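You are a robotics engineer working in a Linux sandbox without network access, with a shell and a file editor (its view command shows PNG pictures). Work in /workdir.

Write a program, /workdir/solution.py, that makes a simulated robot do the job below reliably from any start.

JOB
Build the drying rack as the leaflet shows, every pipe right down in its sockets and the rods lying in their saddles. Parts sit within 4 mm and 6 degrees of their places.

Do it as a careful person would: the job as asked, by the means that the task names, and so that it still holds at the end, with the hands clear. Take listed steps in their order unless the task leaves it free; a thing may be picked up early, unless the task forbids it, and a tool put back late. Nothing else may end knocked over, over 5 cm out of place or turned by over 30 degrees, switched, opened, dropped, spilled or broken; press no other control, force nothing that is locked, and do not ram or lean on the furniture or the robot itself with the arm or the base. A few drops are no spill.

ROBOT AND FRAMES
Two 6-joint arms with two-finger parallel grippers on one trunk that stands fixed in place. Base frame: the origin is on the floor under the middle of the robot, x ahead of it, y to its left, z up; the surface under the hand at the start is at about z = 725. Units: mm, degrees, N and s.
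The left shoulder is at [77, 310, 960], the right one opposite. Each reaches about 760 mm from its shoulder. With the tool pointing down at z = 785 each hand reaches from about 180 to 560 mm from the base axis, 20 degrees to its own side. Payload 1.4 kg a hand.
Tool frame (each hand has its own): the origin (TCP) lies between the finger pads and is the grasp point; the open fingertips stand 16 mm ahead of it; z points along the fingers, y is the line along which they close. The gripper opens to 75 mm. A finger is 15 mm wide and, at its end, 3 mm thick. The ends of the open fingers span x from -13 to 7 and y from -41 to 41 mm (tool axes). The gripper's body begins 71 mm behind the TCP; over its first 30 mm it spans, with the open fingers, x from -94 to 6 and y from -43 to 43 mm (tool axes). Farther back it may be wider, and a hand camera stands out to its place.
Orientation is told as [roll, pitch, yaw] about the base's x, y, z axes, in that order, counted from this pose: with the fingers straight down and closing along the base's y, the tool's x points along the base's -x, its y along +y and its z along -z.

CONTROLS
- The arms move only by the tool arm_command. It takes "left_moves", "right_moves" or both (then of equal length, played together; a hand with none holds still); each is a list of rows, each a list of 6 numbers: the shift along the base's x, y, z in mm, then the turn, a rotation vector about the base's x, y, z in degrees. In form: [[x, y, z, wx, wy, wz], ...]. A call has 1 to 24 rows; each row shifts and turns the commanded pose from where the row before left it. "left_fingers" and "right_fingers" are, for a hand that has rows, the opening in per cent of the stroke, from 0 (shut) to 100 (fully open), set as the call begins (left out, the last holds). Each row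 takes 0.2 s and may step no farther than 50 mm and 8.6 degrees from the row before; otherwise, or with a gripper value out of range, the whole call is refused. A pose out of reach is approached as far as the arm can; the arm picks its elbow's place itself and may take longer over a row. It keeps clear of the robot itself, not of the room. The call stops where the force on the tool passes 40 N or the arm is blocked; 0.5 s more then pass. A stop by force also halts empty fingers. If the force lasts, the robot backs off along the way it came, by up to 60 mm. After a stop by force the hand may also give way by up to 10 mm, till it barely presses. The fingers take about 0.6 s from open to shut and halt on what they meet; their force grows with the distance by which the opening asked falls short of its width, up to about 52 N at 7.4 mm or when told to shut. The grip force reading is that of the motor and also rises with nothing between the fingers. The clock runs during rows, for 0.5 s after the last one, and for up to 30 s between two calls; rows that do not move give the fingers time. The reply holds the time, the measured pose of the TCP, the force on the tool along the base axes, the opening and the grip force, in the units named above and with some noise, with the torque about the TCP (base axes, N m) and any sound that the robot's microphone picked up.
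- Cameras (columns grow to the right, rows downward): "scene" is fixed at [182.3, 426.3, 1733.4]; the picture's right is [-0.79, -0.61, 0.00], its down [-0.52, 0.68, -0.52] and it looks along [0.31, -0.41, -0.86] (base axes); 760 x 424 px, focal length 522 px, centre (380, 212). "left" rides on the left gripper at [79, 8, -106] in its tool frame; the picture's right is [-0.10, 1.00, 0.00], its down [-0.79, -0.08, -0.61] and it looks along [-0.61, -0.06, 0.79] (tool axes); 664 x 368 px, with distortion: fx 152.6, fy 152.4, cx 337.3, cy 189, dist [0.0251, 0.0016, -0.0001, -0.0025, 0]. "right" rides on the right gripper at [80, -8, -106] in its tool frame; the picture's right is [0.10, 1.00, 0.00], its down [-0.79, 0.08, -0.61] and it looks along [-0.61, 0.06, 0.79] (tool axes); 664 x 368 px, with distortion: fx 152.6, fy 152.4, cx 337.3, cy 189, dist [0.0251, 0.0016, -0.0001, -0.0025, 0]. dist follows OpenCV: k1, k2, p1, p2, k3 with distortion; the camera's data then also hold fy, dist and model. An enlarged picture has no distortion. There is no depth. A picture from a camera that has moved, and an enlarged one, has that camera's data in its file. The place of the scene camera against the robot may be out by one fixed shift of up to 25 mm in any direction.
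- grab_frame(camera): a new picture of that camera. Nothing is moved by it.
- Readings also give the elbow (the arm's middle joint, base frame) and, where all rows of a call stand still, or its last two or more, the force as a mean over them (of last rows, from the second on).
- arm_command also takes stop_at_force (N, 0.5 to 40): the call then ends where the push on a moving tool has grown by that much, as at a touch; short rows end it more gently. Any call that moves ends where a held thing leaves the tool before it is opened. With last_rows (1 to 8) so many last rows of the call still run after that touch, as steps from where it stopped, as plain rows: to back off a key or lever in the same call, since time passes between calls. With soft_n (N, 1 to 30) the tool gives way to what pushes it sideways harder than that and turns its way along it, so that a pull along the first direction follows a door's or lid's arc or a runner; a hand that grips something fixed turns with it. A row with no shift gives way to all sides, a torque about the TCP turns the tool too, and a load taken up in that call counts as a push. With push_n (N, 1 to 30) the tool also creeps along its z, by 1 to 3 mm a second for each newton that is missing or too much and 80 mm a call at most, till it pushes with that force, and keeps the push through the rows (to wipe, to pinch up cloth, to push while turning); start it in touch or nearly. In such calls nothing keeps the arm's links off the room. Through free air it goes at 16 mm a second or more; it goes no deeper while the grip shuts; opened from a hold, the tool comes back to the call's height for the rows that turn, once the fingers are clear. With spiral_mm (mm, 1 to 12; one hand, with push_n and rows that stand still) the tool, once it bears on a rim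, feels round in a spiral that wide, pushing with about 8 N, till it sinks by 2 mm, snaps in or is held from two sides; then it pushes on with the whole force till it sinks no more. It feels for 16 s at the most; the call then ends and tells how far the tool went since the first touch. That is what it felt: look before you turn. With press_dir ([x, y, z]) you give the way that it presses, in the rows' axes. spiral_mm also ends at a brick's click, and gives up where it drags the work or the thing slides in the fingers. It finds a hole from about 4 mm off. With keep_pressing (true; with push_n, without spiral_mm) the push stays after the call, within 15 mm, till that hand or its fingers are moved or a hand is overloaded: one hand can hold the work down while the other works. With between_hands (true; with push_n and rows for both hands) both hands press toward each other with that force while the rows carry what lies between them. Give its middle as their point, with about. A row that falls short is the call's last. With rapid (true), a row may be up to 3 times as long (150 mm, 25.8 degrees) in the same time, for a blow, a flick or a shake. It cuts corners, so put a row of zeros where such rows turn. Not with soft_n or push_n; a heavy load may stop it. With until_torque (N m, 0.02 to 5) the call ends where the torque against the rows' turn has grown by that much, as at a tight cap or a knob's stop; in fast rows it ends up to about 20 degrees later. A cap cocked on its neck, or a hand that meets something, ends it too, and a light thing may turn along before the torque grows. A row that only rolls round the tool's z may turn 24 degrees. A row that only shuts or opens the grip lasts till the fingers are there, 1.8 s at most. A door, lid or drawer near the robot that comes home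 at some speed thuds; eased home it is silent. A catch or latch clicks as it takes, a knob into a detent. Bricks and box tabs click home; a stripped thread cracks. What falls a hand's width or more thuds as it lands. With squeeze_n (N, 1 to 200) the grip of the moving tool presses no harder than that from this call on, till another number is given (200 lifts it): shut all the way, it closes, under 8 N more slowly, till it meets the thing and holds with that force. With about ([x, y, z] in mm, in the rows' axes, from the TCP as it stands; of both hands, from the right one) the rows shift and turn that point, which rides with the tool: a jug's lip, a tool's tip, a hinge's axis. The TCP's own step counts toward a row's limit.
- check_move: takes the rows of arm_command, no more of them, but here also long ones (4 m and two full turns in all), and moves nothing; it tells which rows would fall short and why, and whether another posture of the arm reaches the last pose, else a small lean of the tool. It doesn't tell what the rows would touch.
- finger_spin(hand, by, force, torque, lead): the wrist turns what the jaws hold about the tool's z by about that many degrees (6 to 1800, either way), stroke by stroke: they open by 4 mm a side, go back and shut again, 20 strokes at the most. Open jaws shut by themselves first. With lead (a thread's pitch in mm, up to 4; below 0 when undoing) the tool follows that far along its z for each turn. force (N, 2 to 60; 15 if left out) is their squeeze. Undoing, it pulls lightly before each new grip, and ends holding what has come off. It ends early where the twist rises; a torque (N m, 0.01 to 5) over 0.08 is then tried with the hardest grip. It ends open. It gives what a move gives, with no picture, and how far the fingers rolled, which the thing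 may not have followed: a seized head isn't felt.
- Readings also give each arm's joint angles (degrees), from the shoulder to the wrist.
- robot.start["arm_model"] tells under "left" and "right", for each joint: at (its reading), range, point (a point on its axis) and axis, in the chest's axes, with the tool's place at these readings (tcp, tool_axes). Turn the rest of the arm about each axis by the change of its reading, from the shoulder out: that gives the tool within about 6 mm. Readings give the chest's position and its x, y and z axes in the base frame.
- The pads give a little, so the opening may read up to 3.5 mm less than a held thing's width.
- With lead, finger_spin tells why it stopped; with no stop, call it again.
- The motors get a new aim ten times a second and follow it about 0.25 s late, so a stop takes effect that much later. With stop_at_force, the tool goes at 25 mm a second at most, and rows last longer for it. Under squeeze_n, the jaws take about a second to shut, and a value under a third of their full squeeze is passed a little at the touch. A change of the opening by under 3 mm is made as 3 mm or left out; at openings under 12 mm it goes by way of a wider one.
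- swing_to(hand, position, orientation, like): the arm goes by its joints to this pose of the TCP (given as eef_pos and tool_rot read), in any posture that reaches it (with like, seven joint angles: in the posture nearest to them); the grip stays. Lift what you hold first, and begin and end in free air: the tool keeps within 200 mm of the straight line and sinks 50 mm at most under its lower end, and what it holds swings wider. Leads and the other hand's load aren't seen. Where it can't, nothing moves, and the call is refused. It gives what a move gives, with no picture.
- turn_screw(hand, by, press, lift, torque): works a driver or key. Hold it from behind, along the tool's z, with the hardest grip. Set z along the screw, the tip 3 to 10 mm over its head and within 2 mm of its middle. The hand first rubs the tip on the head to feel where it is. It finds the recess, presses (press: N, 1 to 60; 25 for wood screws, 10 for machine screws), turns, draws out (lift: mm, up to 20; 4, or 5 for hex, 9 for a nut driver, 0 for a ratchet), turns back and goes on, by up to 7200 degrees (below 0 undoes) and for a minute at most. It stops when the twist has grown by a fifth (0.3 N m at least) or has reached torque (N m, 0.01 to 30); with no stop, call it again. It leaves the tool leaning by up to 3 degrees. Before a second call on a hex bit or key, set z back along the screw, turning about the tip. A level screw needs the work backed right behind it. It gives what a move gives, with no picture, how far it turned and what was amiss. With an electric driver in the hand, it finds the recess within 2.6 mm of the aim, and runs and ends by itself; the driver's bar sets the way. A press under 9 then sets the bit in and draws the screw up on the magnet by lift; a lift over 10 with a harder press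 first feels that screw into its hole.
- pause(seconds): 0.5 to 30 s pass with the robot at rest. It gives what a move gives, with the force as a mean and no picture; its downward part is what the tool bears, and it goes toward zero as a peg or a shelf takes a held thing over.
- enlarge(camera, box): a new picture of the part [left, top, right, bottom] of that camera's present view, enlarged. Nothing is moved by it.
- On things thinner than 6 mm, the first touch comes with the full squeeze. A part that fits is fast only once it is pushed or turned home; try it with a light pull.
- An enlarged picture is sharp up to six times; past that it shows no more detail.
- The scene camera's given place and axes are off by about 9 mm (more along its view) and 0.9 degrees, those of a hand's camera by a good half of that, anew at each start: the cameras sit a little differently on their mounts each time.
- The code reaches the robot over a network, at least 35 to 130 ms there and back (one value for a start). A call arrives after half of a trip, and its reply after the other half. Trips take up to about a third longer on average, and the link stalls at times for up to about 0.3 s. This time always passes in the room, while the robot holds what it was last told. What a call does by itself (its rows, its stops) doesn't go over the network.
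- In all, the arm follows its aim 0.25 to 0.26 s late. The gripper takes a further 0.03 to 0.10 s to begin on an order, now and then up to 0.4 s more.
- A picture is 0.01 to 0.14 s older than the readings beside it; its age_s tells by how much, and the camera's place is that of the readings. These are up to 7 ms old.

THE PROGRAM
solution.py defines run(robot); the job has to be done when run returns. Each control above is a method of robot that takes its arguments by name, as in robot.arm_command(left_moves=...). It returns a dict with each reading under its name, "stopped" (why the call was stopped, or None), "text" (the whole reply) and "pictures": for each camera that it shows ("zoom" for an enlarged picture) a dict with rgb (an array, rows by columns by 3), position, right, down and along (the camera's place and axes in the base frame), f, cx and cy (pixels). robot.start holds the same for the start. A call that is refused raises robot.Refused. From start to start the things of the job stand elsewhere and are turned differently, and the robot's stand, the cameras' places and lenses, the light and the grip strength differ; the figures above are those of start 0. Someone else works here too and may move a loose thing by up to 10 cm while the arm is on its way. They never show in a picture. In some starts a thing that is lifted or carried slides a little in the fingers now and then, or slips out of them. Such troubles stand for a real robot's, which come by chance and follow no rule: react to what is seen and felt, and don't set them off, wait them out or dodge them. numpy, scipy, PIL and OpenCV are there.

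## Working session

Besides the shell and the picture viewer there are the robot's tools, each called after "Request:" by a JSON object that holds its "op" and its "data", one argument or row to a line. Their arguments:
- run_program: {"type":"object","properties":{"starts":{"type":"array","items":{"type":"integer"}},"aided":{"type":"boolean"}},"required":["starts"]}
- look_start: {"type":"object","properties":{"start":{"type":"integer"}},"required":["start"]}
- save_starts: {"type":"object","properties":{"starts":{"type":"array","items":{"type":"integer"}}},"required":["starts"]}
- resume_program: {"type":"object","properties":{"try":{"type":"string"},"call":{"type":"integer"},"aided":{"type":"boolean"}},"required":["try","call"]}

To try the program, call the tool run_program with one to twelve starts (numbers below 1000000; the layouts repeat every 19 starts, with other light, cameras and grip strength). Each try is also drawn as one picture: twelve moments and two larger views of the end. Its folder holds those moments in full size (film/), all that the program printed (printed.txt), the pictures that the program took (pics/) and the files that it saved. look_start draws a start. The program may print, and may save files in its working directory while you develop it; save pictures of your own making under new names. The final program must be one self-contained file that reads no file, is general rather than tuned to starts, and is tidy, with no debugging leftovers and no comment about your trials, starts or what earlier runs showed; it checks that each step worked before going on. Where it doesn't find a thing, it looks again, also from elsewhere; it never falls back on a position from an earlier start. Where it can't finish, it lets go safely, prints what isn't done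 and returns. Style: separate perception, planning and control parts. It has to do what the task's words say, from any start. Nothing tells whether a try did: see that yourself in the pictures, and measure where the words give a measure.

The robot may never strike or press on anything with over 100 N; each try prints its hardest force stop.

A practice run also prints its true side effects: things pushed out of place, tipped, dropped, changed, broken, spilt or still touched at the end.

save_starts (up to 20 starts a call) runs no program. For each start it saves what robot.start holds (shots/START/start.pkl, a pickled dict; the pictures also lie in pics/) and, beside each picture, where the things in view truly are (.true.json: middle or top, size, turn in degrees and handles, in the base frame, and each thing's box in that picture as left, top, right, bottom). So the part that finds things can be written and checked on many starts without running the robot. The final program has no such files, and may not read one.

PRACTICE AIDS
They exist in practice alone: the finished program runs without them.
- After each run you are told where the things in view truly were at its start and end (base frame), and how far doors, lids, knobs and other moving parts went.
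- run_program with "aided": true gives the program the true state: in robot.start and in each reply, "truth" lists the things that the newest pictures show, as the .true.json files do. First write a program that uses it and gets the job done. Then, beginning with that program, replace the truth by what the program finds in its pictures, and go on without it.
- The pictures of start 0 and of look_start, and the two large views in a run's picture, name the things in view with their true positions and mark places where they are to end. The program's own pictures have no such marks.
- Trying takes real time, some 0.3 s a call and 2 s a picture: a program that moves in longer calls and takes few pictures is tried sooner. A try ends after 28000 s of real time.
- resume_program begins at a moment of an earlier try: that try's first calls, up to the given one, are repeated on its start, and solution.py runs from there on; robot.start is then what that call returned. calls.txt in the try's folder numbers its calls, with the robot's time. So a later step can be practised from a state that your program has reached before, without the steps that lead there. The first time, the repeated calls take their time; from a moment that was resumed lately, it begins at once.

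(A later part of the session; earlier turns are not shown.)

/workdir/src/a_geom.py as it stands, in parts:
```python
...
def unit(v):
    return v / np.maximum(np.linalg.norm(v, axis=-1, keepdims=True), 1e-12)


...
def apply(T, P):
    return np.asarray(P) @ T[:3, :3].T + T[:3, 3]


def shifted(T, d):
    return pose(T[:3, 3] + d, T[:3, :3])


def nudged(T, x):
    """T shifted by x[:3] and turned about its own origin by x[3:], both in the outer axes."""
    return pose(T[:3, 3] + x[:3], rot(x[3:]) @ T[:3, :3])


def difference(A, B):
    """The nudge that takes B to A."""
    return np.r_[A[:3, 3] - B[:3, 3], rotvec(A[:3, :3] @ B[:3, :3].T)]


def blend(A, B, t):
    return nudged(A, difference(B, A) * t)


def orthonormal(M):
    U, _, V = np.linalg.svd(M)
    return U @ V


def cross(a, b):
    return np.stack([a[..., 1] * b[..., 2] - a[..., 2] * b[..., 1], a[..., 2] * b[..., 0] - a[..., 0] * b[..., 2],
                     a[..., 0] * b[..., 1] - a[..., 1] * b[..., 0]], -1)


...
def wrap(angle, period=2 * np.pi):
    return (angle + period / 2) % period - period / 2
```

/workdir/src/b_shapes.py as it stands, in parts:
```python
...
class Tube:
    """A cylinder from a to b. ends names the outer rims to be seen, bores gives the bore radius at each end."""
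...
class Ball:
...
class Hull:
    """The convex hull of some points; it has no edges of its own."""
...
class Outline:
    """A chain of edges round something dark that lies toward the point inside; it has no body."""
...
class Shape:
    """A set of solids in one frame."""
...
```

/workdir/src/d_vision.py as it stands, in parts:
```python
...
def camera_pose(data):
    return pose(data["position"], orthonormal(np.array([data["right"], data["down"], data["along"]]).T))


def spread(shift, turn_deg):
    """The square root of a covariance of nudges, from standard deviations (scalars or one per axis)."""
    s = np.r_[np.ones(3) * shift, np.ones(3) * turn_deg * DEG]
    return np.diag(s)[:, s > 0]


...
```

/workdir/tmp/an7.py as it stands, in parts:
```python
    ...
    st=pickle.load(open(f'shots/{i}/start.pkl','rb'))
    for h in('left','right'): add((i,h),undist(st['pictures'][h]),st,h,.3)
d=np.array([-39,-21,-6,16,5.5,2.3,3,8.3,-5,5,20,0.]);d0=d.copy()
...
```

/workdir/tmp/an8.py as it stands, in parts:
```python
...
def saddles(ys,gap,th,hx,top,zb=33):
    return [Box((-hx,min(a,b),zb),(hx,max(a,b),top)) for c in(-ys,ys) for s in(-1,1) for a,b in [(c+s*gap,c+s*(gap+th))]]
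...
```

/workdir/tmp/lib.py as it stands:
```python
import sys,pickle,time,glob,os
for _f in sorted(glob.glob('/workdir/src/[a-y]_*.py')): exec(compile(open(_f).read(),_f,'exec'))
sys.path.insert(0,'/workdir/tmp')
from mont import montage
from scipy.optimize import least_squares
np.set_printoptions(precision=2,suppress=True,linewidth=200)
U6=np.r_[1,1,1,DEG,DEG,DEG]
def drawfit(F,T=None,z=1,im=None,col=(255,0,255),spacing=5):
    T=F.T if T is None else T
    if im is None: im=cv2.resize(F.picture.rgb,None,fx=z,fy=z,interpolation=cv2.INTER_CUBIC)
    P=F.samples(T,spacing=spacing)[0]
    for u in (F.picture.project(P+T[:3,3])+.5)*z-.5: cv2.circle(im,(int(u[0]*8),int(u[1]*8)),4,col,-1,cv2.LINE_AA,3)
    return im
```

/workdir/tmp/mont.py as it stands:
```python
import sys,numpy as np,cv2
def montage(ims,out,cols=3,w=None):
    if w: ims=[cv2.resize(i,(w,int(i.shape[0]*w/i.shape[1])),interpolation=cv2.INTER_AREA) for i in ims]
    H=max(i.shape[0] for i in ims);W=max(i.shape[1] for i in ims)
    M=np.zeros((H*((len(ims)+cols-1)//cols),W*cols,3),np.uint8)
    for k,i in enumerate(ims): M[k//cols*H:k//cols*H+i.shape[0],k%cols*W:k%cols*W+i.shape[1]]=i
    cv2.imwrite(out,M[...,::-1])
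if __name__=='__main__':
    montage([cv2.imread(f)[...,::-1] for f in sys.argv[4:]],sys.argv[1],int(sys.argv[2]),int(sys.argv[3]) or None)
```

View /workdir/tmp/a.png

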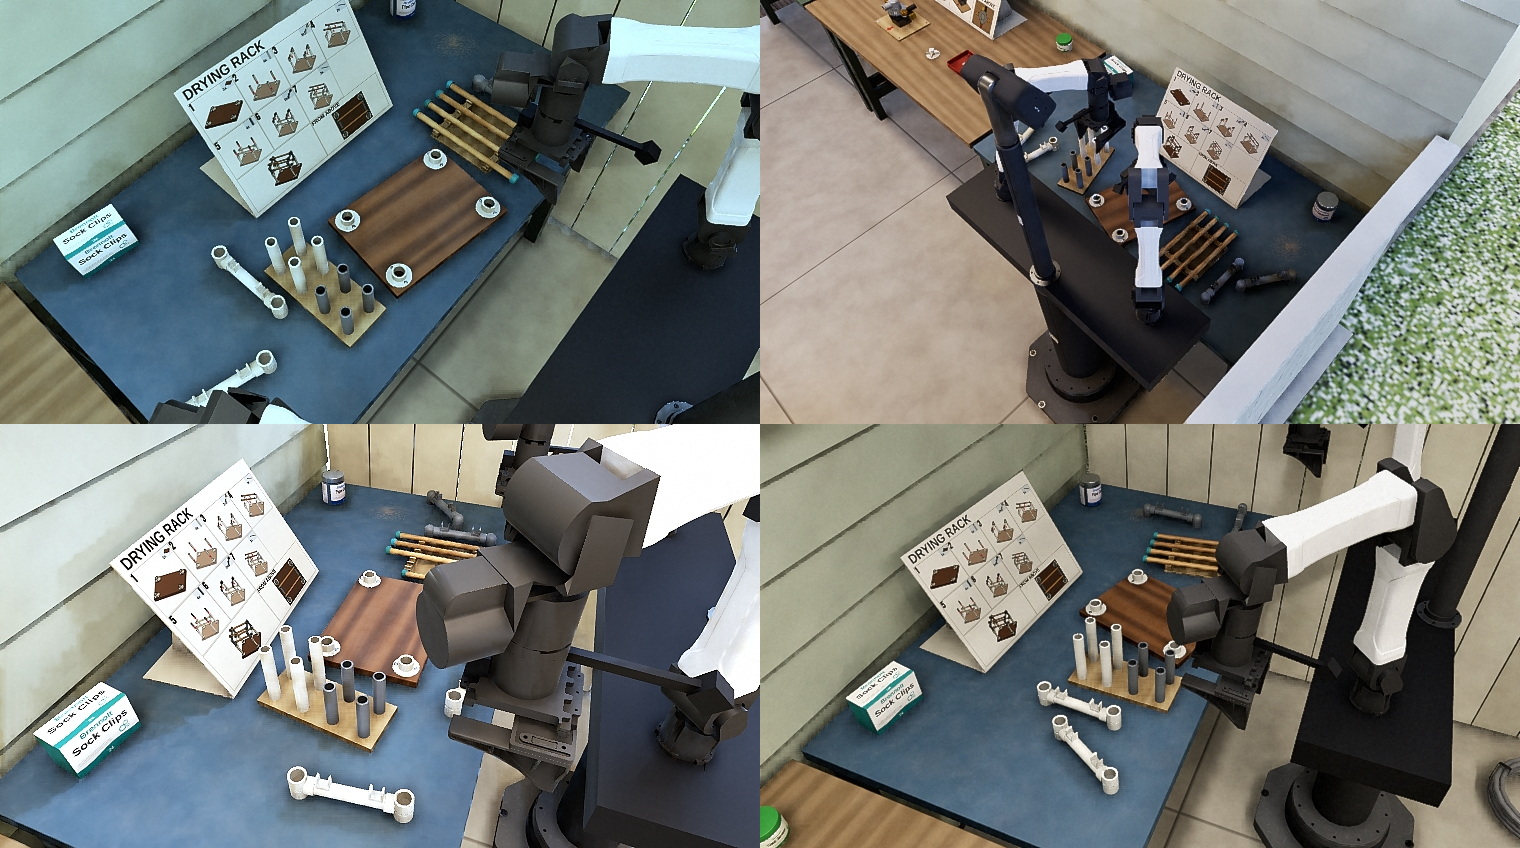

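```bash
cd /workdir; cat > src/c_parts.py <<'EOF'
# ======================================================================================
# The kit and the gripper.  Every loose part has its origin in its middle and z along the
# cylinder by which it is gripped; a rail's x points up, toward its saddles.
# ======================================================================================

TABLE = 725.0
BOARD = 20.0                      # thickness of the base board, on which the long pipes bottom out
SOCKET = 20.0                     # depth of every socket
CORNER_X, CORNER_Y = 120.0, 80.0  # the base's sockets, from its middle
PIPE_R, BORE_R, HUB_R, ROD_R = 10.65, 7.7, 14.58, 7.0
RAIL_AXIS = 22.0                  # height of a rail's bar over its feet
SADDLE_Y, SADDLE_UP = 40.0, 20.0  # a seated rod's axis, from the middle of a rail's bar
LEVEL = pose(R=np.array([EZ, EY, -EX]).T)   # lays a part's z along x, with its own x up


class Kind:
    """A sort of part. rests lists its stable poses on a level surface at the origin."""

    def __init__(self, name, shape, radius, half, rests, spins):
        self.name, self.shape, self.radius, self.half, self.rests, self.spins = name, shape, radius, half, rests, spins


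def pipe_kind(name, length, bright):
    h = length / 2
    shape = Shape(Tube((0, 0, -h), (0, 0, h), PIPE_R, bores=(BORE_R, BORE_R), bright=bright))
    return Kind(name, shape, PIPE_R, h, [pose((0, 0, h)), shifted(LEVEL, EZ * PIPE_R)], True)


def rail_kind(name, tee):
    solids = [Tube((0, 0, -53.3), (0, 0, 53.3), PIPE_R, (False, False), bright=tee)]
    for s in (-1, 1):
        z = s * CORNER_Y
        solids.append(Tube((0, 0, z), (0, 0, s * 53.3), 13.25, (False, True), bright=tee))
        if tee:
            solids.append(Tube((-RAIL_AXIS, 0, z), (RAIL_AXIS, 0, z), HUB_R, bores=(11, 11), bright=1))
        else:
            solids += [Tube((-RAIL_AXIS, 0, z), (0, 0, z), HUB_R, (True, False), (11, 0)), Ball((0, 0, z), 15)]
        for wall in (s * SADDLE_Y - 11.1, s * SADDLE_Y + 8.7):
            solids.append(Box((11, -7.3, wall), (28, 7.3, wall + 2.4)))
    on_side = shifted(LEVEL @ pose(R=rot(EZ * np.pi / 2)), EZ * HUB_R)
    return Kind(name, Shape(*solids), PIPE_R, CORNER_Y + HUB_R, [shifted(LEVEL, EZ * RAIL_AXIS), on_side], False)


def rod_kind():
    solids = [Tube((0, 0, -131), (0, 0, 131), ROD_R, (False, False), bright=1)]
    solids += [Tube((0, 0, s * 131), (0, 0, s * 140.5), 10.4) for s in (-1, 1)]
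    return Kind("rod", Shape(*solids), ROD_R, 142.0, [shifted(LEVEL, EZ * 10.4)], True)


def base_shape():
    solids = [Box((-149.2, -109.2, 0), (149.2, 109.2, BOARD))]
    for x in (-CORNER_X, CORNER_X):
        for y in (-CORNER_Y, CORNER_Y):
            solids += [Tube((x, y, BOARD), (x, y, 23.3), 25.05, (False, True), sides=False, bright=1),
                       Tube((x, y, 23.3), (x, y, BOARD + SOCKET), HUB_R, (False, True), (0, 10.8), bright=1)]
    return Shape(*solids)


LONG, SHORT = pipe_kind("long pipe", 115, 1), pipe_kind("short pipe", 85, 0)
TEE, ELBOW, ROD = rail_kind("tee rail", 1), rail_kind("elbow rail", 0), rod_kind()
BASE = base_shape()
BLOCK = Shape(Box((-114.7, -49.7, 0), (114.7, 49.7, 12)))
BLOCK_PIPES = [(kind, pose((x, y, 12 + kind.half))) for kind, xs in ((LONG, (30, 90)), (SHORT, (-90, -30)))
               for x in xs for y in (-28, 28)]

STROKE = 75.0


def finger_outline(width):
    """The fingers' silhouette as the hand's own camera sees it, in the tool frame."""
    corners = [(-40.7, 0, -30), (-24.2, 0, -3), (-7.8, 0, 17.9), (4.7, 0, 17.9), (4.7, 2.5, 17.9), (5.5, 7, -11),
               (5.5, 21.1, -45)]
    return Shape(*[Outline([(x, s * (width / 2 + y + 0.43), z) for x, y, z in corners], (0, s * (width / 2 + 3), -15))
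                   for s in (-1, 1)])


def gripper_shape(width):
    """What of the gripper hides things from a camera."""
    tip = [(-8, 0, 18), (5, 0, 18), (5, 3, 18), (-29, 0, -11), (6, 0, -11), (6, 7, -11), (-29, 7, -11)]
    root = tip[3:] + [(6, 0, -72), (6, 27, -58), (6, 27, -72), (-62, 0, -72), (-62, 27, -72)]
    fingers = [Hull([(x, s * (width / 2 + y), z) for x, y, z in piece]) for s in (-1, 1) for piece in (tip, root)]
    return Shape(*fingers, Box((-94, -45, -101), (6, 45, -63), False), Tube((-43, 0, -100), (-43, 0, -200), 33, (0, 0), sides=False))


EOF
cat > src/e_kin.py <<'EOF'
# ======================================================================================
# Kinematics of one arm, from the model that the robot gives.
# ======================================================================================

TOOL_DOWN = np.diag([-1.0, 1.0, -1.0])


def read_pose(reply, side):
    roll, pitch, yaw = np.array(reply[side + "_tool_rot"]) * DEG
    return pose(reply[side + "_eef_pos"], rot(EZ * yaw) @ rot(EY * pitch) @ rot(EX * roll) @ TOOL_DOWN)


def spun(v, axis, angle):
    """Vectors v turned about unit axes by an array of angles."""
    c, s = np.cos(angle)[..., None], np.sin(angle)[..., None]
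    return v * c + cross(axis + 0 * c, v + 0 * c) * s + axis * (axis * v).sum(-1, keepdims=True) * (1 - c)


def angle_about(a, b, axis):
    """The turn about axis that takes a toward b."""
    a, b = a - axis * (a * axis).sum(-1, keepdims=True), b - axis * (b * axis).sum(-1, keepdims=True)
    a, b = np.broadcast_arrays(a, b)
    return np.arctan2((cross(a, b) * axis).sum(-1), (a * b).sum(-1))


class Kinematics:
    """A base joint, three parallel joints, and two wrist joints whose axes cross."""

    def __init__(self, start, side):
        model = start["arm_model"][side]
        chest = pose(start["chest position"], np.array(start["chest axes"]).T)
        self.used = np.flatnonzero(np.linalg.norm(model["axis"], axis=1) > 0.5)
        self.q0, self.limits = np.array(model["at"])[self.used] * DEG, np.array(model["range"])[self.used] * DEG
        self.points = apply(chest, np.array(model["point"])[self.used])
        self.axes = unit(np.array(model["axis"])[self.used] @ chest[:3, :3].T)
        self.home = chest @ pose(model["tcp"], orthonormal(np.array(model["tool_axes"]).T))
        self.wrist = self.points[5] + self.axes[5] * ((self.points[4] - self.points[5]) @ self.axes[5])

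    def chain(self, q):
        """The tool's pose, and each joint's axis and point."""
        T, axes, points = np.eye(4), np.zeros((6, 3)), np.zeros((6, 3))
        for i in range(6):
            axes[i], points[i] = T[:3, :3] @ self.axes[i], apply(T, self.points[i])
            R = rot(self.axes[i] * (q[i] - self.q0[i]))
            T = T @ pose(self.points[i] - R @ self.points[i], R)
        return T @ self.home, axes, points

    def tool(self, q):
        return self.chain(q)[0]

    def jacobian(self, q):
        T, axes, points = self.chain(q)
        return np.vstack([cross(axes, T[:3, 3] - points).T, axes.T])

    def solve_many(self, T):
        """Elbow-up joint angles for an array of tool poses, and by how many mm the arm could still stretch."""
        a, p, n = self.axes, self.points, self.axes[1]
        D = T @ inv(self.home)
        R, wrist = D[..., :3, :3], D[..., :3, :3] @ self.wrist + D[..., :3, 3]
        d1 = angle_about(self.wrist - p[0], wrist - p[0], a[0])
        wrist, last, fifth = spun(wrist - p[0], a[0], -d1) + p[0], spun(R @ a[5], a[0], -d1), spun(R @ a[4], a[0], -d1)
        axis5 = unit(cross(n + 0 * last, last)) * np.sign(cross(n, a[5]) @ a[4])
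        pitch = angle_about(a[4], axis5, n)
        d5, d6 = angle_about(a[5], spun(last, n, -pitch), a[4]), angle_about(axis5, fifth, last)
        reach = wrist - spun(self.wrist - p[3], n, pitch) - p[1]
        upper, fore = p[2] - p[1], p[3] - p[2]
        lu, lf, far = np.linalg.norm(upper), np.linalg.norm(fore), np.linalg.norm(reach, axis=-1)
        bend0 = angle_about(upper, fore, n)
        d3 = np.sign(bend0) * np.arccos(np.clip((far ** 2 - lu ** 2 - lf ** 2) / (2 * lu * lf), -1, 1)) - bend0
        d2 = angle_about(upper + spun(fore, n, d3), reach, n)
        q = self.q0 + np.stack([d1, d2, d3 * (a[2] @ n), (pitch - d2 - d3) * (a[3] @ n), d5, d6], -1)
        middle = self.limits.mean(1)
        return middle + wrap(q - middle), lu + lf - far

    def solve(self, T):
        q, stretch = self.solve_many(T)
        if stretch > 2:
            q = q + np.linalg.lstsq(self.jacobian(q), difference(T, self.tool(q)), rcond=1e-6)[0]
        return q


EOF
cat > src/f_world.py <<'EOF'
# ======================================================================================
# Perception 2: one Kalman filter over the arms' errors, the cameras' mounts and all poses.
# ======================================================================================

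def lever_matrix(r):
    """Takes the nudge of a frame to that of a frame fixed to it at the offset r."""
    A = np.eye(6)
    A[:3, 3:] = [[0, r[2], -r[1]], [-r[2], 0, r[0]], [r[1], -r[0], 0]]
    return A


def both(R):
    return np.kron(np.eye(2), R)


class Body:
    """Something whose pose is known, with an uncertainty, in its parent's frame."""

    def __init__(self, world, shape, T, root, parent=None, kind=None):
        self.world, self.shape, self.T, self.parent, self.kind = world, shape, T, parent, kind
        self.cells = world.add(self, root @ root.T)

    def pose(self):
        return self.parent.pose() @ self.T if self.parent else self.T

    def jacobian(self):
        H = np.zeros((6, len(self.world.cov)))
        if self.parent:
            above = self.parent.pose()
            H = lever_matrix(above[:3, :3] @ self.T[:3, 3]) @ self.parent.jacobian()
        H[:, self.cells] = both(above[:3, :3]) if self.parent else np.eye(6)
        return H

    def correct(self, x):
        self.T = nudged(self.T, x)


class Hand:
    """The true pose of a tool: the joint readings plus fixed offsets, and a rest that changes with the posture."""

    OFFSETS = np.array([1.8, 1.2, 1.2, 2.8, 2.2, 3.2]) * DEG
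    REST = spread(1.0, 0.2)

    def __init__(self, world, start, side):
        self.world, self.side, self.kin, self.parent = world, side, Kinematics(start, side), None
        self.offsets, self.rest, self.width = np.zeros(6), np.zeros(6), STROKE
        self.q = self.kin.solve(read_pose(start, side))
        self.cells = world.add(self, np.diag(np.r_[self.OFFSETS, np.diag(self.REST)] ** 2))
        self.read_mount = inv(read_pose(start, side)) @ camera_pose(start["pictures"][side])
        self.camera = Body(world, None, self.read_mount, both(self.read_mount[:3, :3]) @ spread((3, 3, 5), 0.35), self)

    def pose(self, q=None):
        return nudged(self.kin.tool((self.q if q is None else q) + self.offsets), self.rest)

    def joints_for(self, T):
        """The readings at which the tool truly has the pose T."""
        return self.kin.solve(nudged(T, -self.rest)) - self.offsets

    def jacobian(self):
        H = np.zeros((6, len(self.world.cov)))
        H[:, self.cells] = np.hstack([self.kin.jacobian(self.q + self.offsets), np.eye(6)])
        return H

    def correct(self, x):
        self.offsets, self.rest = self.offsets + x[:6], self.rest + x[6:]

    def moved_to(self, read):
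        q = self.kin.solve(read)
        keep, cells, cov = np.exp(-np.linalg.norm(q - self.q) / 0.8), self.cells[6:], self.world.cov
        self.q, self.rest = q, self.rest * keep
        cov[cells] *= keep
        cov[:, cells] *= keep
        cov[np.ix_(cells, cells)] += (1 - keep ** 2) * self.REST ** 2


class World:
    def __init__(self):
        self.nodes, self.cov = [], np.zeros((0, 0))

    def add(self, node, cov):
        n = len(self.cov)
        self.cov = np.pad(self.cov, (0, len(cov)))
        self.cov[n:, n:] = cov
        self.nodes.append(node)
        return np.arange(n, len(self.cov))

    @staticmethod
    def relative(frame, body):
        """The pose of body in frame (None is the room), and the Jacobian of its nudges."""
        if frame is None:
            return body.pose(), body.jacobian()
        F, B = frame.pose(), body.pose()
        return inv(F) @ B, both(F[:3, :3].T) @ (body.jacobian() - lever_matrix(B[:3, 3] - F[:3, 3]) @ frame.jacobian())

    def prior(self, frame, body):
        T, H = self.relative(frame, body)
        return T, H @ self.cov @ H.T

    def observe(self, frame, body, T, info, pull=0):
        """Takes in that body was found at T in frame, with this information matrix and left-over gradient."""
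        guess, H = self.relative(frame, body)
        PH = self.cov @ H.T
        gain = PH @ np.linalg.inv(np.eye(6) + info @ H @ PH)
        x = gain @ (info @ difference(T, guess) + pull)
        self.cov = self.cov - gain @ info @ PH.T
        self.cov = (self.cov + self.cov.T) / 2
        for node in self.nodes:
            node.correct(x[node.cells])

    def attach(self, body, parent):
        """From now on body moves with parent."""
        T, H = self.relative(parent, body)
        rows = H @ self.cov
        rows[:, body.cells] = rows @ H.T
        self.cov[body.cells], self.cov[:, body.cells] = rows, rows.T
        body.T, body.parent = T, parent

    def loosen(self, body, root):
        self.cov[np.ix_(body.cells, body.cells)] += root @ root.T

    def put(self, body, parent, T, root):
        """Forgets what was known of body and sets it at T in parent."""
        self.cov[body.cells], self.cov[:, body.cells] = 0, 0
        body.T, body.parent = T, parent
        self.loosen(body, root)


EOF
cat > src/i_control.py <<'EOF'
# ======================================================================================
# Control: moves one arm by joint targets, making up for the joints' friction and softness.
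# ======================================================================================

class Stopped(Exception):
    """The robot cut a move short."""


class Arm:
    STIFFNESS = np.array([80, 80, 80, 10, 10, 10]) * 1000.0    # N mm per radian

    def __init__(self, robot, hand, hands):
        self.robot, self.hand, self.hands, self.side, self.kin = robot, hand, hands, hand.side, hand.kin
        self.command = read_pose(robot.start, self.side)
        self.aim = self.kin.solve(self.command)
        # how far a joint's aim must lead it to move it down or up, against friction
        self.lead = np.array([[-0.3, -1.5, -1.25, -1.3, -0.55, -0.8], [0.38, 1.0, 0.9, 1.3, 0.65, 0.9]]) * DEG
        self.reply = robot.start

    def take(self, reply):
        self.reply = reply
        for hand in self.hands:
            hand.moved_to(read_pose(reply, hand.side))
            hand.width = reply[hand.side + "_width"]

    def send(self, aims, opening=None, **options):
        """Plays joint aims, one a row; steps that are too long are split."""
        rows, ends = [], []
        for aim in aims:
            step = difference(self.kin.tool(aim), self.kin.tool(self.aim))
            n = int(max(np.linalg.norm(step[:3]) / 44, np.linalg.norm(step[3:]) / (7.8 * DEG))) + 1
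            for q in np.linspace(self.aim, aim, n + 1)[1:]:
                T = self.kin.tool(q)
                step = difference(T, self.command)
                rows.append([float(v) for v in np.r_[step[:3], step[3:] / DEG]])
                self.command, self.aim = T, q
        if opening is not None:
            options[self.side + "_fingers"] = float(np.clip(100 * opening / STROKE, 0, 100))
        for i in range(0, len(rows), 24):
            self.take(self.robot.arm_command(**{self.side + "_moves": rows[i:i + 24]}, **options))
            if self.reply["stopped"]:
                self.aim = self.hand.q.copy()
                self.command = self.kin.tool(self.aim)
                raise Stopped(self.reply["stopped"])

    def led(self, q, change, least=0.03 * DEG):
        """The aim that takes each joint to q, where it has that change to go."""
        return q + np.where(np.abs(change) < least, self.lead.mean(0), np.where(change > 0, self.lead[1], self.lead[0]))

    def follow(self, path, hold=1, **options):
        """Goes through joint readings, one a row."""
        steps = np.diff([self.hand.q] + list(path), axis=0)
        aims = [self.led(q, step) for q, step in zip(path, steps)]
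        self.send(aims + aims[-1:] * hold, **options)

    def line(self, T, speed=100.0, start=None):
        """Joint readings along the straight way to the tool pose T."""
        start = self.hand.pose() if start is None else start
        d = difference(T, start)
        n = int(max(np.linalg.norm(d[:3]), np.linalg.norm(d[3:]) * 250) / (speed * 0.2)) + 1
        return [self.hand.joints_for(blend(start, T, (i + 1) / n)) for i in range(n)]

    def settle(self, T, within=0.6, tries=4, point=(0, 0, 0)):
        """Brings the tool to T so closely that the given point of the tool frame is within so many mm."""
        for _ in range(tries):
            error = difference(T, self.hand.pose())
            miss = np.linalg.norm(apply(T, point) - apply(self.hand.pose(), point))
            if miss < within and np.linalg.norm(error[3:]) < within * 0.6 * DEG:
                break
            before, goal = self.hand.q, self.hand.joints_for(T)
            self.follow([goal], hold=2)
            self.learn(before, goal)

    def learn(self, before, goal):
        """Adapts the leads to how far the joints that were to move fell short or went too far."""
        for j in np.flatnonzero(np.abs(goal - before) > 0.06 * DEG):
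            self.lead[int(goal[j] > before[j]), j] += 0.6 * np.clip(goal[j] - self.hand.q[j], -0.3 * DEG, 0.3 * DEG)

    def grip(self, opening, rows=4, **options):
        self.send([self.aim] * rows, opening, **options)

    def pushing(self, q, force, point):
        """The aim with which the arm, at the readings q, presses with a force through a point of the room."""
        J = self.kin.jacobian(q + self.hand.offsets)
        torque = J.T @ np.r_[force, cross(point - self.hand.pose(q)[:3, 3], force)]
        return q + self.lead.mean(0) + torque / self.STIFFNESS


EOF
cat > tmp/t1.py <<'EOF'
exec(open('tmp/lib.py').read())
st=pickle.load(open('shots/9/start.pkl','rb'));rng=np.random.default_rng(0)
for h in('left','right'):
    K=Kinematics(st,h);Q=K.q0+rng.uniform(-1,1,(200,6))*[1,.6,.8,.6,1.2,1.2];Q[:,2]=np.maximum(Q[:,2],.5)
    T=np.array([K.tool(q) for q in Q]);q,s=K.solve_many(T);print(np.abs(q-Q).max(0)/DEG,np.abs(np.array([K.solve(t) for t in T])-Q).max()/DEG,s.min())
EOF
python3 tmp/t1.py
```

```text
[0.08 0.01 0.01 0.02 0.07 0.04] 3.100439163528388e-05 29.350154788981513
[0.01 0.02 0.03 0.03 0.01 0.02] 1.890285814915631e-05 9.274369876607011
```

```bash
cd /workdir; ls -la . src tmp runs; wc -l src/*.py
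```

```text
.:
total 44
drwxr-xr-x  8 agent agent 4096 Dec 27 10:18 .
drwxr-xr-x 22 root  root  4096 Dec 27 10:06 ..
drwxr-xr-x  2 agent agent 4096 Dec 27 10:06 pics
drwxr-xr-x  7 agent agent 4096 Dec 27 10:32 runs
drwxr-xr-x 21 agent agent 4096 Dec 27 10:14 shots
-rw-r--r--  1 agent agent 5461 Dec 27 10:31 solution.py
drwxr-xr-x  2 agent agent 4096 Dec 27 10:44 src
drwxr-xr-x  3 agent agent 4096 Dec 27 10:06 start0
drwxr-xr-x  2 agent agent 4096 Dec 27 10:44 tmp

runs:
total 28
drwxr-xr-x 7 agent agent 4096 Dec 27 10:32 .
drwxr-xr-x 8 agent agent 4096 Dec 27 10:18 ..
drwxr-xr-x 4 agent agent 4096 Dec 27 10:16 002_start9
drwxr-xr-x 4 agent agent 4096 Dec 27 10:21 003_start9
drwxr-xr-x 4 agent agent 4096 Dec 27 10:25 004_start13
drwxr-xr-x 4 agent agent 4096 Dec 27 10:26 004_start9
drwxr-xr-x 4 agent agent 4096 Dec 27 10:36 005_start9

src:
total 64
drwxr-xr-x 2 agent agent  4096 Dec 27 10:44 .
drwxr-xr-x 8 agent agent  4096 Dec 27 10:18 ..
-rw-r--r-- 1 agent agent  2353 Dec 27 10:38 a_geom.py
-rw-r--r-- 1 agent agent  7173 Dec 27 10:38 b_shapes.py
-rw-r--r-- 1 agent agent  4276 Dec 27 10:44 c_parts.py
-rw-r--r-- 1 agent agent 11479 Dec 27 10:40 d_vision.py
-rw-r--r-- 1 agent agent  4009 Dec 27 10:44 e_kin.py
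-rw-r--r-- 1 agent agent  5004 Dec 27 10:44 f_world.py
-rw-r--r-- 1 agent agent  4491 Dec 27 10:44 i_control.py
-rw-r--r-- 1 agent agent  1663 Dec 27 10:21 kin0.py

tmp:
total 14204
drwxr-xr-x 2 agent agent    4096 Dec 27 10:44 .
drwxr-xr-x 8 agent agent    4096 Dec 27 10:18 ..
-rw-r--r-- 1 agent agent 2133506 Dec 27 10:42 a.png
-rw-r--r-- 1 agent agent     679 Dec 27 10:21 an1.py
-rw-r--r-- 1 agent agent    1281 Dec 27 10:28 an2.py
-rw-r--r-- 1 agent agent    1026 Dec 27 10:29 an3.py
-rw-r--r-- 1 agent agent    2611 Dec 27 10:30 an4.py
-rw-r--r-- 1 agent agent     832 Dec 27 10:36 an5.py
-rw-r--r-- 1 agent agent    1524 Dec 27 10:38 an6.py
-rw-r--r-- 1 agent agent    2931 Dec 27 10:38 an7.py
-rw-r--r-- 1 agent agent    2869 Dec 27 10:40 an8.py
-rw-r--r-- 1 agent agent     741 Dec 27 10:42 an9.py
-rw-r--r-- 1 agent agent 2722950 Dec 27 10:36 b.png
-rw-r--r-- 1 agent agent    2798 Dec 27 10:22 body1.py
-rw-r--r-- 1 agent agent    2576 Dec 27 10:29 dims.py
-rw-r--r-- 1 agent agent   49027 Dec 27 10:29 fits.pkl
-rw-r--r-- 1 agent agent     670 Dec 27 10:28 lib.py
-rw-r--r-- 1 agent agent     567 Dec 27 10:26 mont.py
-rw-r--r-- 1 agent agent 2963745 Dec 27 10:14 sc0.png
-rw-r--r-- 1 agent agent 3058054 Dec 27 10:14 sc12.png
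-rw-r--r-- 1 agent agent  530432 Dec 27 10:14 sc18.png
-rw-r--r-- 1 agent agent 3010300 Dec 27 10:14 sc6.png
-rw-r--r-- 1 agent agent     391 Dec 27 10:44 t1.py
-rw-r--r-- 1 agent agent    2867 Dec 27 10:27 vis0.py
   94 src/a_geom.py
  167 src/b_shapes.py
   84 src/c_parts.py
  209 src/d_vision.py
   81 src/e_kin.py
  127 src/f_world.py
   88 src/i_control.py
   36 src/kin0.py
  886 total
```

```bash
cd /workdir; cat src/a_geom.py src/b_shapes.py src/c_parts.py
```

```text
import numpy as np
import cv2
from scipy.spatial import ConvexHull

cv2.setNumThreads(1)

# ======================================================================================
# Geometry.  Poses are 4x4 matrices, lengths mm, angles radians unless a name says deg.
# ======================================================================================

DEG = np.pi / 180
EX, EY, EZ = np.eye(3)


def unit(v):
    return v / np.maximum(np.linalg.norm(v, axis=-1, keepdims=True), 1e-12)


def rot(v):
    """Rotation matrix of a rotation vector."""
    return cv2.Rodrigues(np.asarray(v, float))[0]


def rotvec(R):
    """Rotation vector of a rotation matrix."""
    v = 0.5 * np.array([R[2, 1] - R[1, 2], R[0, 2] - R[2, 0], R[1, 0] - R[0, 1]])
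    s, c = np.linalg.norm(v), 0.5 * (np.trace(R) - 1)
    if s < 1e-4 and c < 0:
        return cv2.Rodrigues(np.ascontiguousarray(R))[0].ravel()
    return v * (np.arctan2(s, c) / s) if s > 1e-9 else v


def pose(p=(0, 0, 0), R=None):
    T = np.eye(4)
    T[:3, 3] = p
    if R is not None:
        T[:3, :3] = R
    return T


def flat_pose(x, y, z, yaw):
    return pose((x, y, z), rot(EZ * yaw))


def yaw_of(T):
    return np.arctan2(T[1, 0], T[0, 0])


def inv(T):
    return pose(-T[:3, :3].T @ T[:3, 3], T[:3, :3].T)


def apply(T, P):
    return np.asarray(P) @ T[:3, :3].T + T[:3, 3]


def shifted(T, d):
    return pose(T[:3, 3] + d, T[:3, :3])


def nudged(T, x):
    """T shifted by x[:3] and turned about its own origin by x[3:], both in the outer axes."""
    return pose(T[:3, 3] + x[:3], rot(x[3:]) @ T[:3, :3])


def difference(A, B):
    """The nudge that takes B to A."""
    return np.r_[A[:3, 3] - B[:3, 3], rotvec(A[:3, :3] @ B[:3, :3].T)]


def blend(A, B, t):
    return nudged(A, difference(B, A) * t)


def orthonormal(M):
    U, _, V = np.linalg.svd(M)
    return U @ V


def cross(a, b):
    return np.stack([a[..., 1] * b[..., 2] - a[..., 2] * b[..., 1], a[..., 2] * b[..., 0] - a[..., 0] * b[..., 2],
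                     a[..., 0] * b[..., 1] - a[..., 1] * b[..., 0]], -1)


def turn_between(a, b):
    """The smallest rotation vector that takes direction a to direction b."""
    v = cross(unit(a), unit(b))
    return unit(v) * np.arctan2(np.linalg.norm(v), unit(a) @ unit(b))


def wrap(angle, period=2 * np.pi):
    return (angle + period / 2) % period - period / 2


# ======================================================================================
# Shapes: solids that give their visible edges, hide what lies behind them, and tell distances.
# An edge sample is a row [point, tangent, direction into the solid's face, 1 if that side is the brighter].
# ======================================================================================

def line_samples(a, b, inward, bright, step):
    n = max(int(np.linalg.norm(b - a) / step), 1)
    t = (np.arange(n)[:, None] + 0.5) / n
    return np.hstack([a + t * (b - a), np.tile(np.r_[unit(b - a), inward, bright], (n, 1))])


def ring_samples(centre, u, v, radius, bright, step, sign=1):
    n = int(np.clip(2 * np.pi * radius / step, 12, 90))
    t = np.arange(n)[:, None] * (2 * np.pi / n)
    out = np.cos(t) * u + np.sin(t) * v
    return np.hstack([centre + radius * out, np.cos(t) * v - np.sin(t) * u, -sign * out, np.full((n, 1), bright)])


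class Tube:
    """A cylinder from a to b. ends names the outer rims to be seen, bores gives the bore radius at each end."""

    def __init__(self, a, b, radius, ends=(True, True), bores=(0, 0), sides=True, bright=0):
        self.a, self.b, self.radius, self.bright = np.array(a, float), np.array(b, float), radius, bright
        self.ends, self.bores, self.sides = ends, bores, sides
        self.length = np.linalg.norm(self.b - self.a)
        self.axis = (self.b - self.a) / self.length
        self.u = unit(cross(self.axis, EX if abs(self.axis[0]) < 0.9 else EY))
        self.v = cross(self.axis, self.u)

    def edges(self, eye, step):
        out = []
        height = (eye - self.a) @ self.axis
        radial = eye - self.a - height * self.axis
        far = np.linalg.norm(radial)
        if self.sides and far > self.radius * 1.05:
            c = self.radius / far
            for s in (-1, 1):
                n = c * radial / far + s * np.sqrt(1 - c * c) * cross(self.axis, radial / far)
                out.append(line_samples(self.a + self.radius * n, self.b + self.radius * n, -n, self.bright, step))
        for centre, seen, bore, facing in zip((self.a, self.b), self.ends, self.bores,
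                                              (height < -3, height > self.length + 3)):
            if seen:
                ring = ring_samples(centre, self.u, self.v, self.radius, self.bright, step)
                out.append(ring if facing else ring[((eye - ring[:, :3]) * ring[:, 6:9]).sum(1) < 0])
            if bore and facing:
                out.append(ring_samples(centre, self.u, self.v, bore, 1, step, -1))
        return out

    def hides(self, eye, P, margin):
        o, d = eye - self.a, P - eye
        oh, dh = o @ self.axis, d @ self.axis
        dh = np.where(np.abs(dh) < 1e-9, 1e-9, dh)
        t0, t1 = (-margin - oh) / dh, (self.length + margin - oh) / dh
        A = np.maximum((d * d).sum(1) - dh * dh, 1e-9)
        B = d @ o - oh * dh
        disc = B * B - A * (o @ o - oh * oh - (self.radius + margin) ** 2)
        root = np.sqrt(np.maximum(disc, 0))
        enter = np.maximum(np.maximum(np.minimum(t0, t1), (-B - root) / A), 0)
        leave = np.minimum(np.minimum(np.maximum(t0, t1), (-B + root) / A), 1)
        return (disc > 0) & (enter < leave)

    def distance(self, P):
        h = (P - self.a) @ self.axis
        r = np.linalg.norm(P - self.a - h[:, None] * self.axis, axis=1) - self.radius
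        h = np.abs(h - self.length / 2) - self.length / 2
        return np.hypot(np.maximum(r, 0), np.maximum(h, 0)) + np.minimum(np.maximum(r, h), 0)


class Box:
    """An axis-parallel box; of its edges only those of the top face are used, if seen is set."""

    def __init__(self, low, high, seen=True):
        self.low, self.high, self.seen = np.array(low, float), np.array(high, float), seen

    def edges(self, eye, step):
        if not self.seen:
            return []
        (x0, y0, _), (x1, y1, z) = self.low, self.high
        corners = np.array([[x0, y0, z], [x1, y0, z], [x1, y1, z], [x0, y1, z]])
        return [line_samples(corners[i], corners[(i + 1) % 4], inward, 0, step * (3 if x1 - x0 > 50 else 1))
                for i, inward in enumerate((EY, -EX, -EY, EX))]

    def hides(self, eye, P, margin):
        d = P - eye
        d = np.where(np.abs(d) < 1e-9, 1e-9, d)
        t0, t1 = (self.low - margin - eye) / d, (self.high + margin - eye) / d
        return np.maximum(np.minimum(t0, t1).max(1), 0) < np.minimum(np.maximum(t0, t1).min(1), 1)

    def distance(self, P):
        d = np.maximum(self.low - P, P - self.high)
        return np.linalg.norm(np.maximum(d, 0), axis=1) + np.minimum(d.max(1), 0)


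class Ball:
    def __init__(self, centre, radius):
        self.centre, self.radius = np.array(centre, float), radius

    def edges(self, eye, step):
        far = np.linalg.norm(eye - self.centre)
        w = (eye - self.centre) / far
        u = unit(cross(w, np.array([0.3, 0.9, 0.1])))
        c = min(self.radius / far, 0.99)
        middle, radius = self.centre + w * self.radius * c, self.radius * np.sqrt(1 - c * c)
        return [ring_samples(middle, u, cross(w, u), radius, 0, step)]

    def hides(self, eye, P, margin):
        d = P - eye
        t = np.clip(d @ (self.centre - eye) / (d * d).sum(1), 0, 1)
        return np.linalg.norm(eye + t[:, None] * d - self.centre, axis=1) < self.radius + margin

    def distance(self, P):
        return np.linalg.norm(P - self.centre, axis=1) - self.radius


class Hull:
    """The convex hull of some points; it has no edges of its own."""

    def __init__(self, points):
        self.planes = np.unique(ConvexHull(points).equations.round(6), axis=0)

    def edges(self, eye, step):
        return []

    def hides(self, eye, P, margin):
        along = (P - eye) @ self.planes[:, :3].T
        along = np.where(np.abs(along) < 1e-9, 1e-9, along)
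        t = (margin - self.planes[:, 3] - self.planes[:, :3] @ eye) / along
        return np.where(along < 0, t, 0).max(1) < np.where(along > 0, t, 1).min(1).clip(max=1)

    def distance(self, P):
        return (P @ self.planes[:, :3].T + self.planes[:, 3]).max(1)


class Outline:
    """A chain of edges round something dark that lies toward the point inside; it has no body."""

    def __init__(self, points, inside):
        self.points, self.inside = np.array(points, float), np.array(inside, float)

    def edges(self, eye, step):
        return [line_samples(a, b, unit((a + b) / 2 - self.inside), 1, step)
                for a, b in zip(self.points, self.points[1:])]

    def hides(self, eye, P, margin):
        return np.zeros(len(P), bool)


class Shape:
    """A set of solids in one frame."""

    def __init__(self, *solids):
        self.solids = solids

    def hides(self, eye, P, margin=-0.4):
        return np.any([s.hides(eye, P, margin) for s in self.solids], axis=0)

    def edges(self, eye, step):
        rows = [e for s in self.solids for e in s.edges(eye, step)]
        if not rows:
            return np.zeros((0, 10))
        rows = np.vstack(rows)
        return rows[~self.hides(eye, rows[:, :3])]

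    def distance(self, P):
        return np.min([s.distance(P) for s in self.solids], axis=0)


# ======================================================================================
# The kit and the gripper.  Every loose part has its origin in its middle and z along the
# cylinder by which it is gripped; a rail's x points up, toward its saddles.
# ======================================================================================

TABLE = 725.0
BOARD = 20.0                      # thickness of the base board, on which the long pipes bottom out
SOCKET = 20.0                     # depth of every socket
CORNER_X, CORNER_Y = 120.0, 80.0  # the base's sockets, from its middle
PIPE_R, BORE_R, HUB_R, ROD_R = 10.65, 7.7, 14.58, 7.0
RAIL_AXIS = 22.0                  # height of a rail's bar over its feet
SADDLE_Y, SADDLE_UP = 40.0, 20.0  # a seated rod's axis, from the middle of a rail's bar
LEVEL = pose(R=np.array([EZ, EY, -EX]).T)   # lays a part's z along x, with its own x up


class Kind:
    """A sort of part. rests lists its stable poses on a level surface at the origin."""

    def __init__(self, name, shape, radius, half, rests, spins):
        self.name, self.shape, self.radius, self.half, self.rests, self.spins = name, shape, radius, half, rests, spins


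def pipe_kind(name, length, bright):
    h = length / 2
    shape = Shape(Tube((0, 0, -h), (0, 0, h), PIPE_R, bores=(BORE_R, BORE_R), bright=bright))
    return Kind(name, shape, PIPE_R, h, [pose((0, 0, h)), shifted(LEVEL, EZ * PIPE_R)], True)


def rail_kind(name, tee):
    solids = [Tube((0, 0, -53.3), (0, 0, 53.3), PIPE_R, (False, False), bright=tee)]
    for s in (-1, 1):
        z = s * CORNER_Y
        solids.append(Tube((0, 0, z), (0, 0, s * 53.3), 13.25, (False, True), bright=tee))
        if tee:
            solids.append(Tube((-RAIL_AXIS, 0, z), (RAIL_AXIS, 0, z), HUB_R, bores=(11, 11), bright=1))
        else:
            solids += [Tube((-RAIL_AXIS, 0, z), (0, 0, z), HUB_R, (True, False), (11, 0)), Ball((0, 0, z), 15)]
        for wall in (s * SADDLE_Y - 11.1, s * SADDLE_Y + 8.7):
            solids.append(Box((11, -7.3, wall), (28, 7.3, wall + 2.4)))
    on_side = shifted(LEVEL @ pose(R=rot(EZ * np.pi / 2)), EZ * HUB_R)
    return Kind(name, Shape(*solids), PIPE_R, CORNER_Y + HUB_R, [shifted(LEVEL, EZ * RAIL_AXIS), on_side], False)


def rod_kind():
    solids = [Tube((0, 0, -131), (0, 0, 131), ROD_R, (False, False), bright=1)]
    solids += [Tube((0, 0, s * 131), (0, 0, s * 140.5), 10.4) for s in (-1, 1)]
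    return Kind("rod", Shape(*solids), ROD_R, 142.0, [shifted(LEVEL, EZ * 10.4)], True)


def base_shape():
    solids = [Box((-149.2, -109.2, 0), (149.2, 109.2, BOARD))]
    for x in (-CORNER_X, CORNER_X):
        for y in (-CORNER_Y, CORNER_Y):
            solids += [Tube((x, y, BOARD), (x, y, 23.3), 25.05, (False, True), sides=False, bright=1),
                       Tube((x, y, 23.3), (x, y, BOARD + SOCKET), HUB_R, (False, True), (0, 10.8), bright=1)]
    return Shape(*solids)


LONG, SHORT = pipe_kind("long pipe", 115, 1), pipe_kind("short pipe", 85, 0)
TEE, ELBOW, ROD = rail_kind("tee rail", 1), rail_kind("elbow rail", 0), rod_kind()
BASE = base_shape()
BLOCK = Shape(Box((-114.7, -49.7, 0), (114.7, 49.7, 12)))
BLOCK_PIPES = [(kind, pose((x, y, 12 + kind.half))) for kind, xs in ((LONG, (30, 90)), (SHORT, (-90, -30)))
               for x in xs for y in (-28, 28)]

STROKE = 75.0


def finger_outline(width):
    """The fingers' silhouette as the hand's own camera sees it, in the tool frame."""
    corners = [(-40.7, 0, -30), (-24.2, 0, -3), (-7.8, 0, 17.9), (4.7, 0, 17.9), (4.7, 2.5, 17.9), (5.5, 7, -11),
               (5.5, 21.1, -45)]
    return Shape(*[Outline([(x, s * (width / 2 + y + 0.43), z) for x, y, z in corners], (0, s * (width / 2 + 3), -15))
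                   for s in (-1, 1)])


def gripper_shape(width):
    """What of the gripper hides things from a camera."""
    tip = [(-8, 0, 18), (5, 0, 18), (5, 3, 18), (-29, 0, -11), (6, 0, -11), (6, 7, -11), (-29, 7, -11)]
    root = tip[3:] + [(6, 0, -72), (6, 27, -58), (6, 27, -72), (-62, 0, -72), (-62, 27, -72)]
    fingers = [Hull([(x, s * (width / 2 + y), z) for x, y, z in piece]) for s in (-1, 1) for piece in (tip, root)]
    return Shape(*fingers, Box((-94, -45, -101), (6, 45, -63), False), Tube((-43, 0, -100), (-43, 0, -200), 33, (0, 0), sides=False))
```

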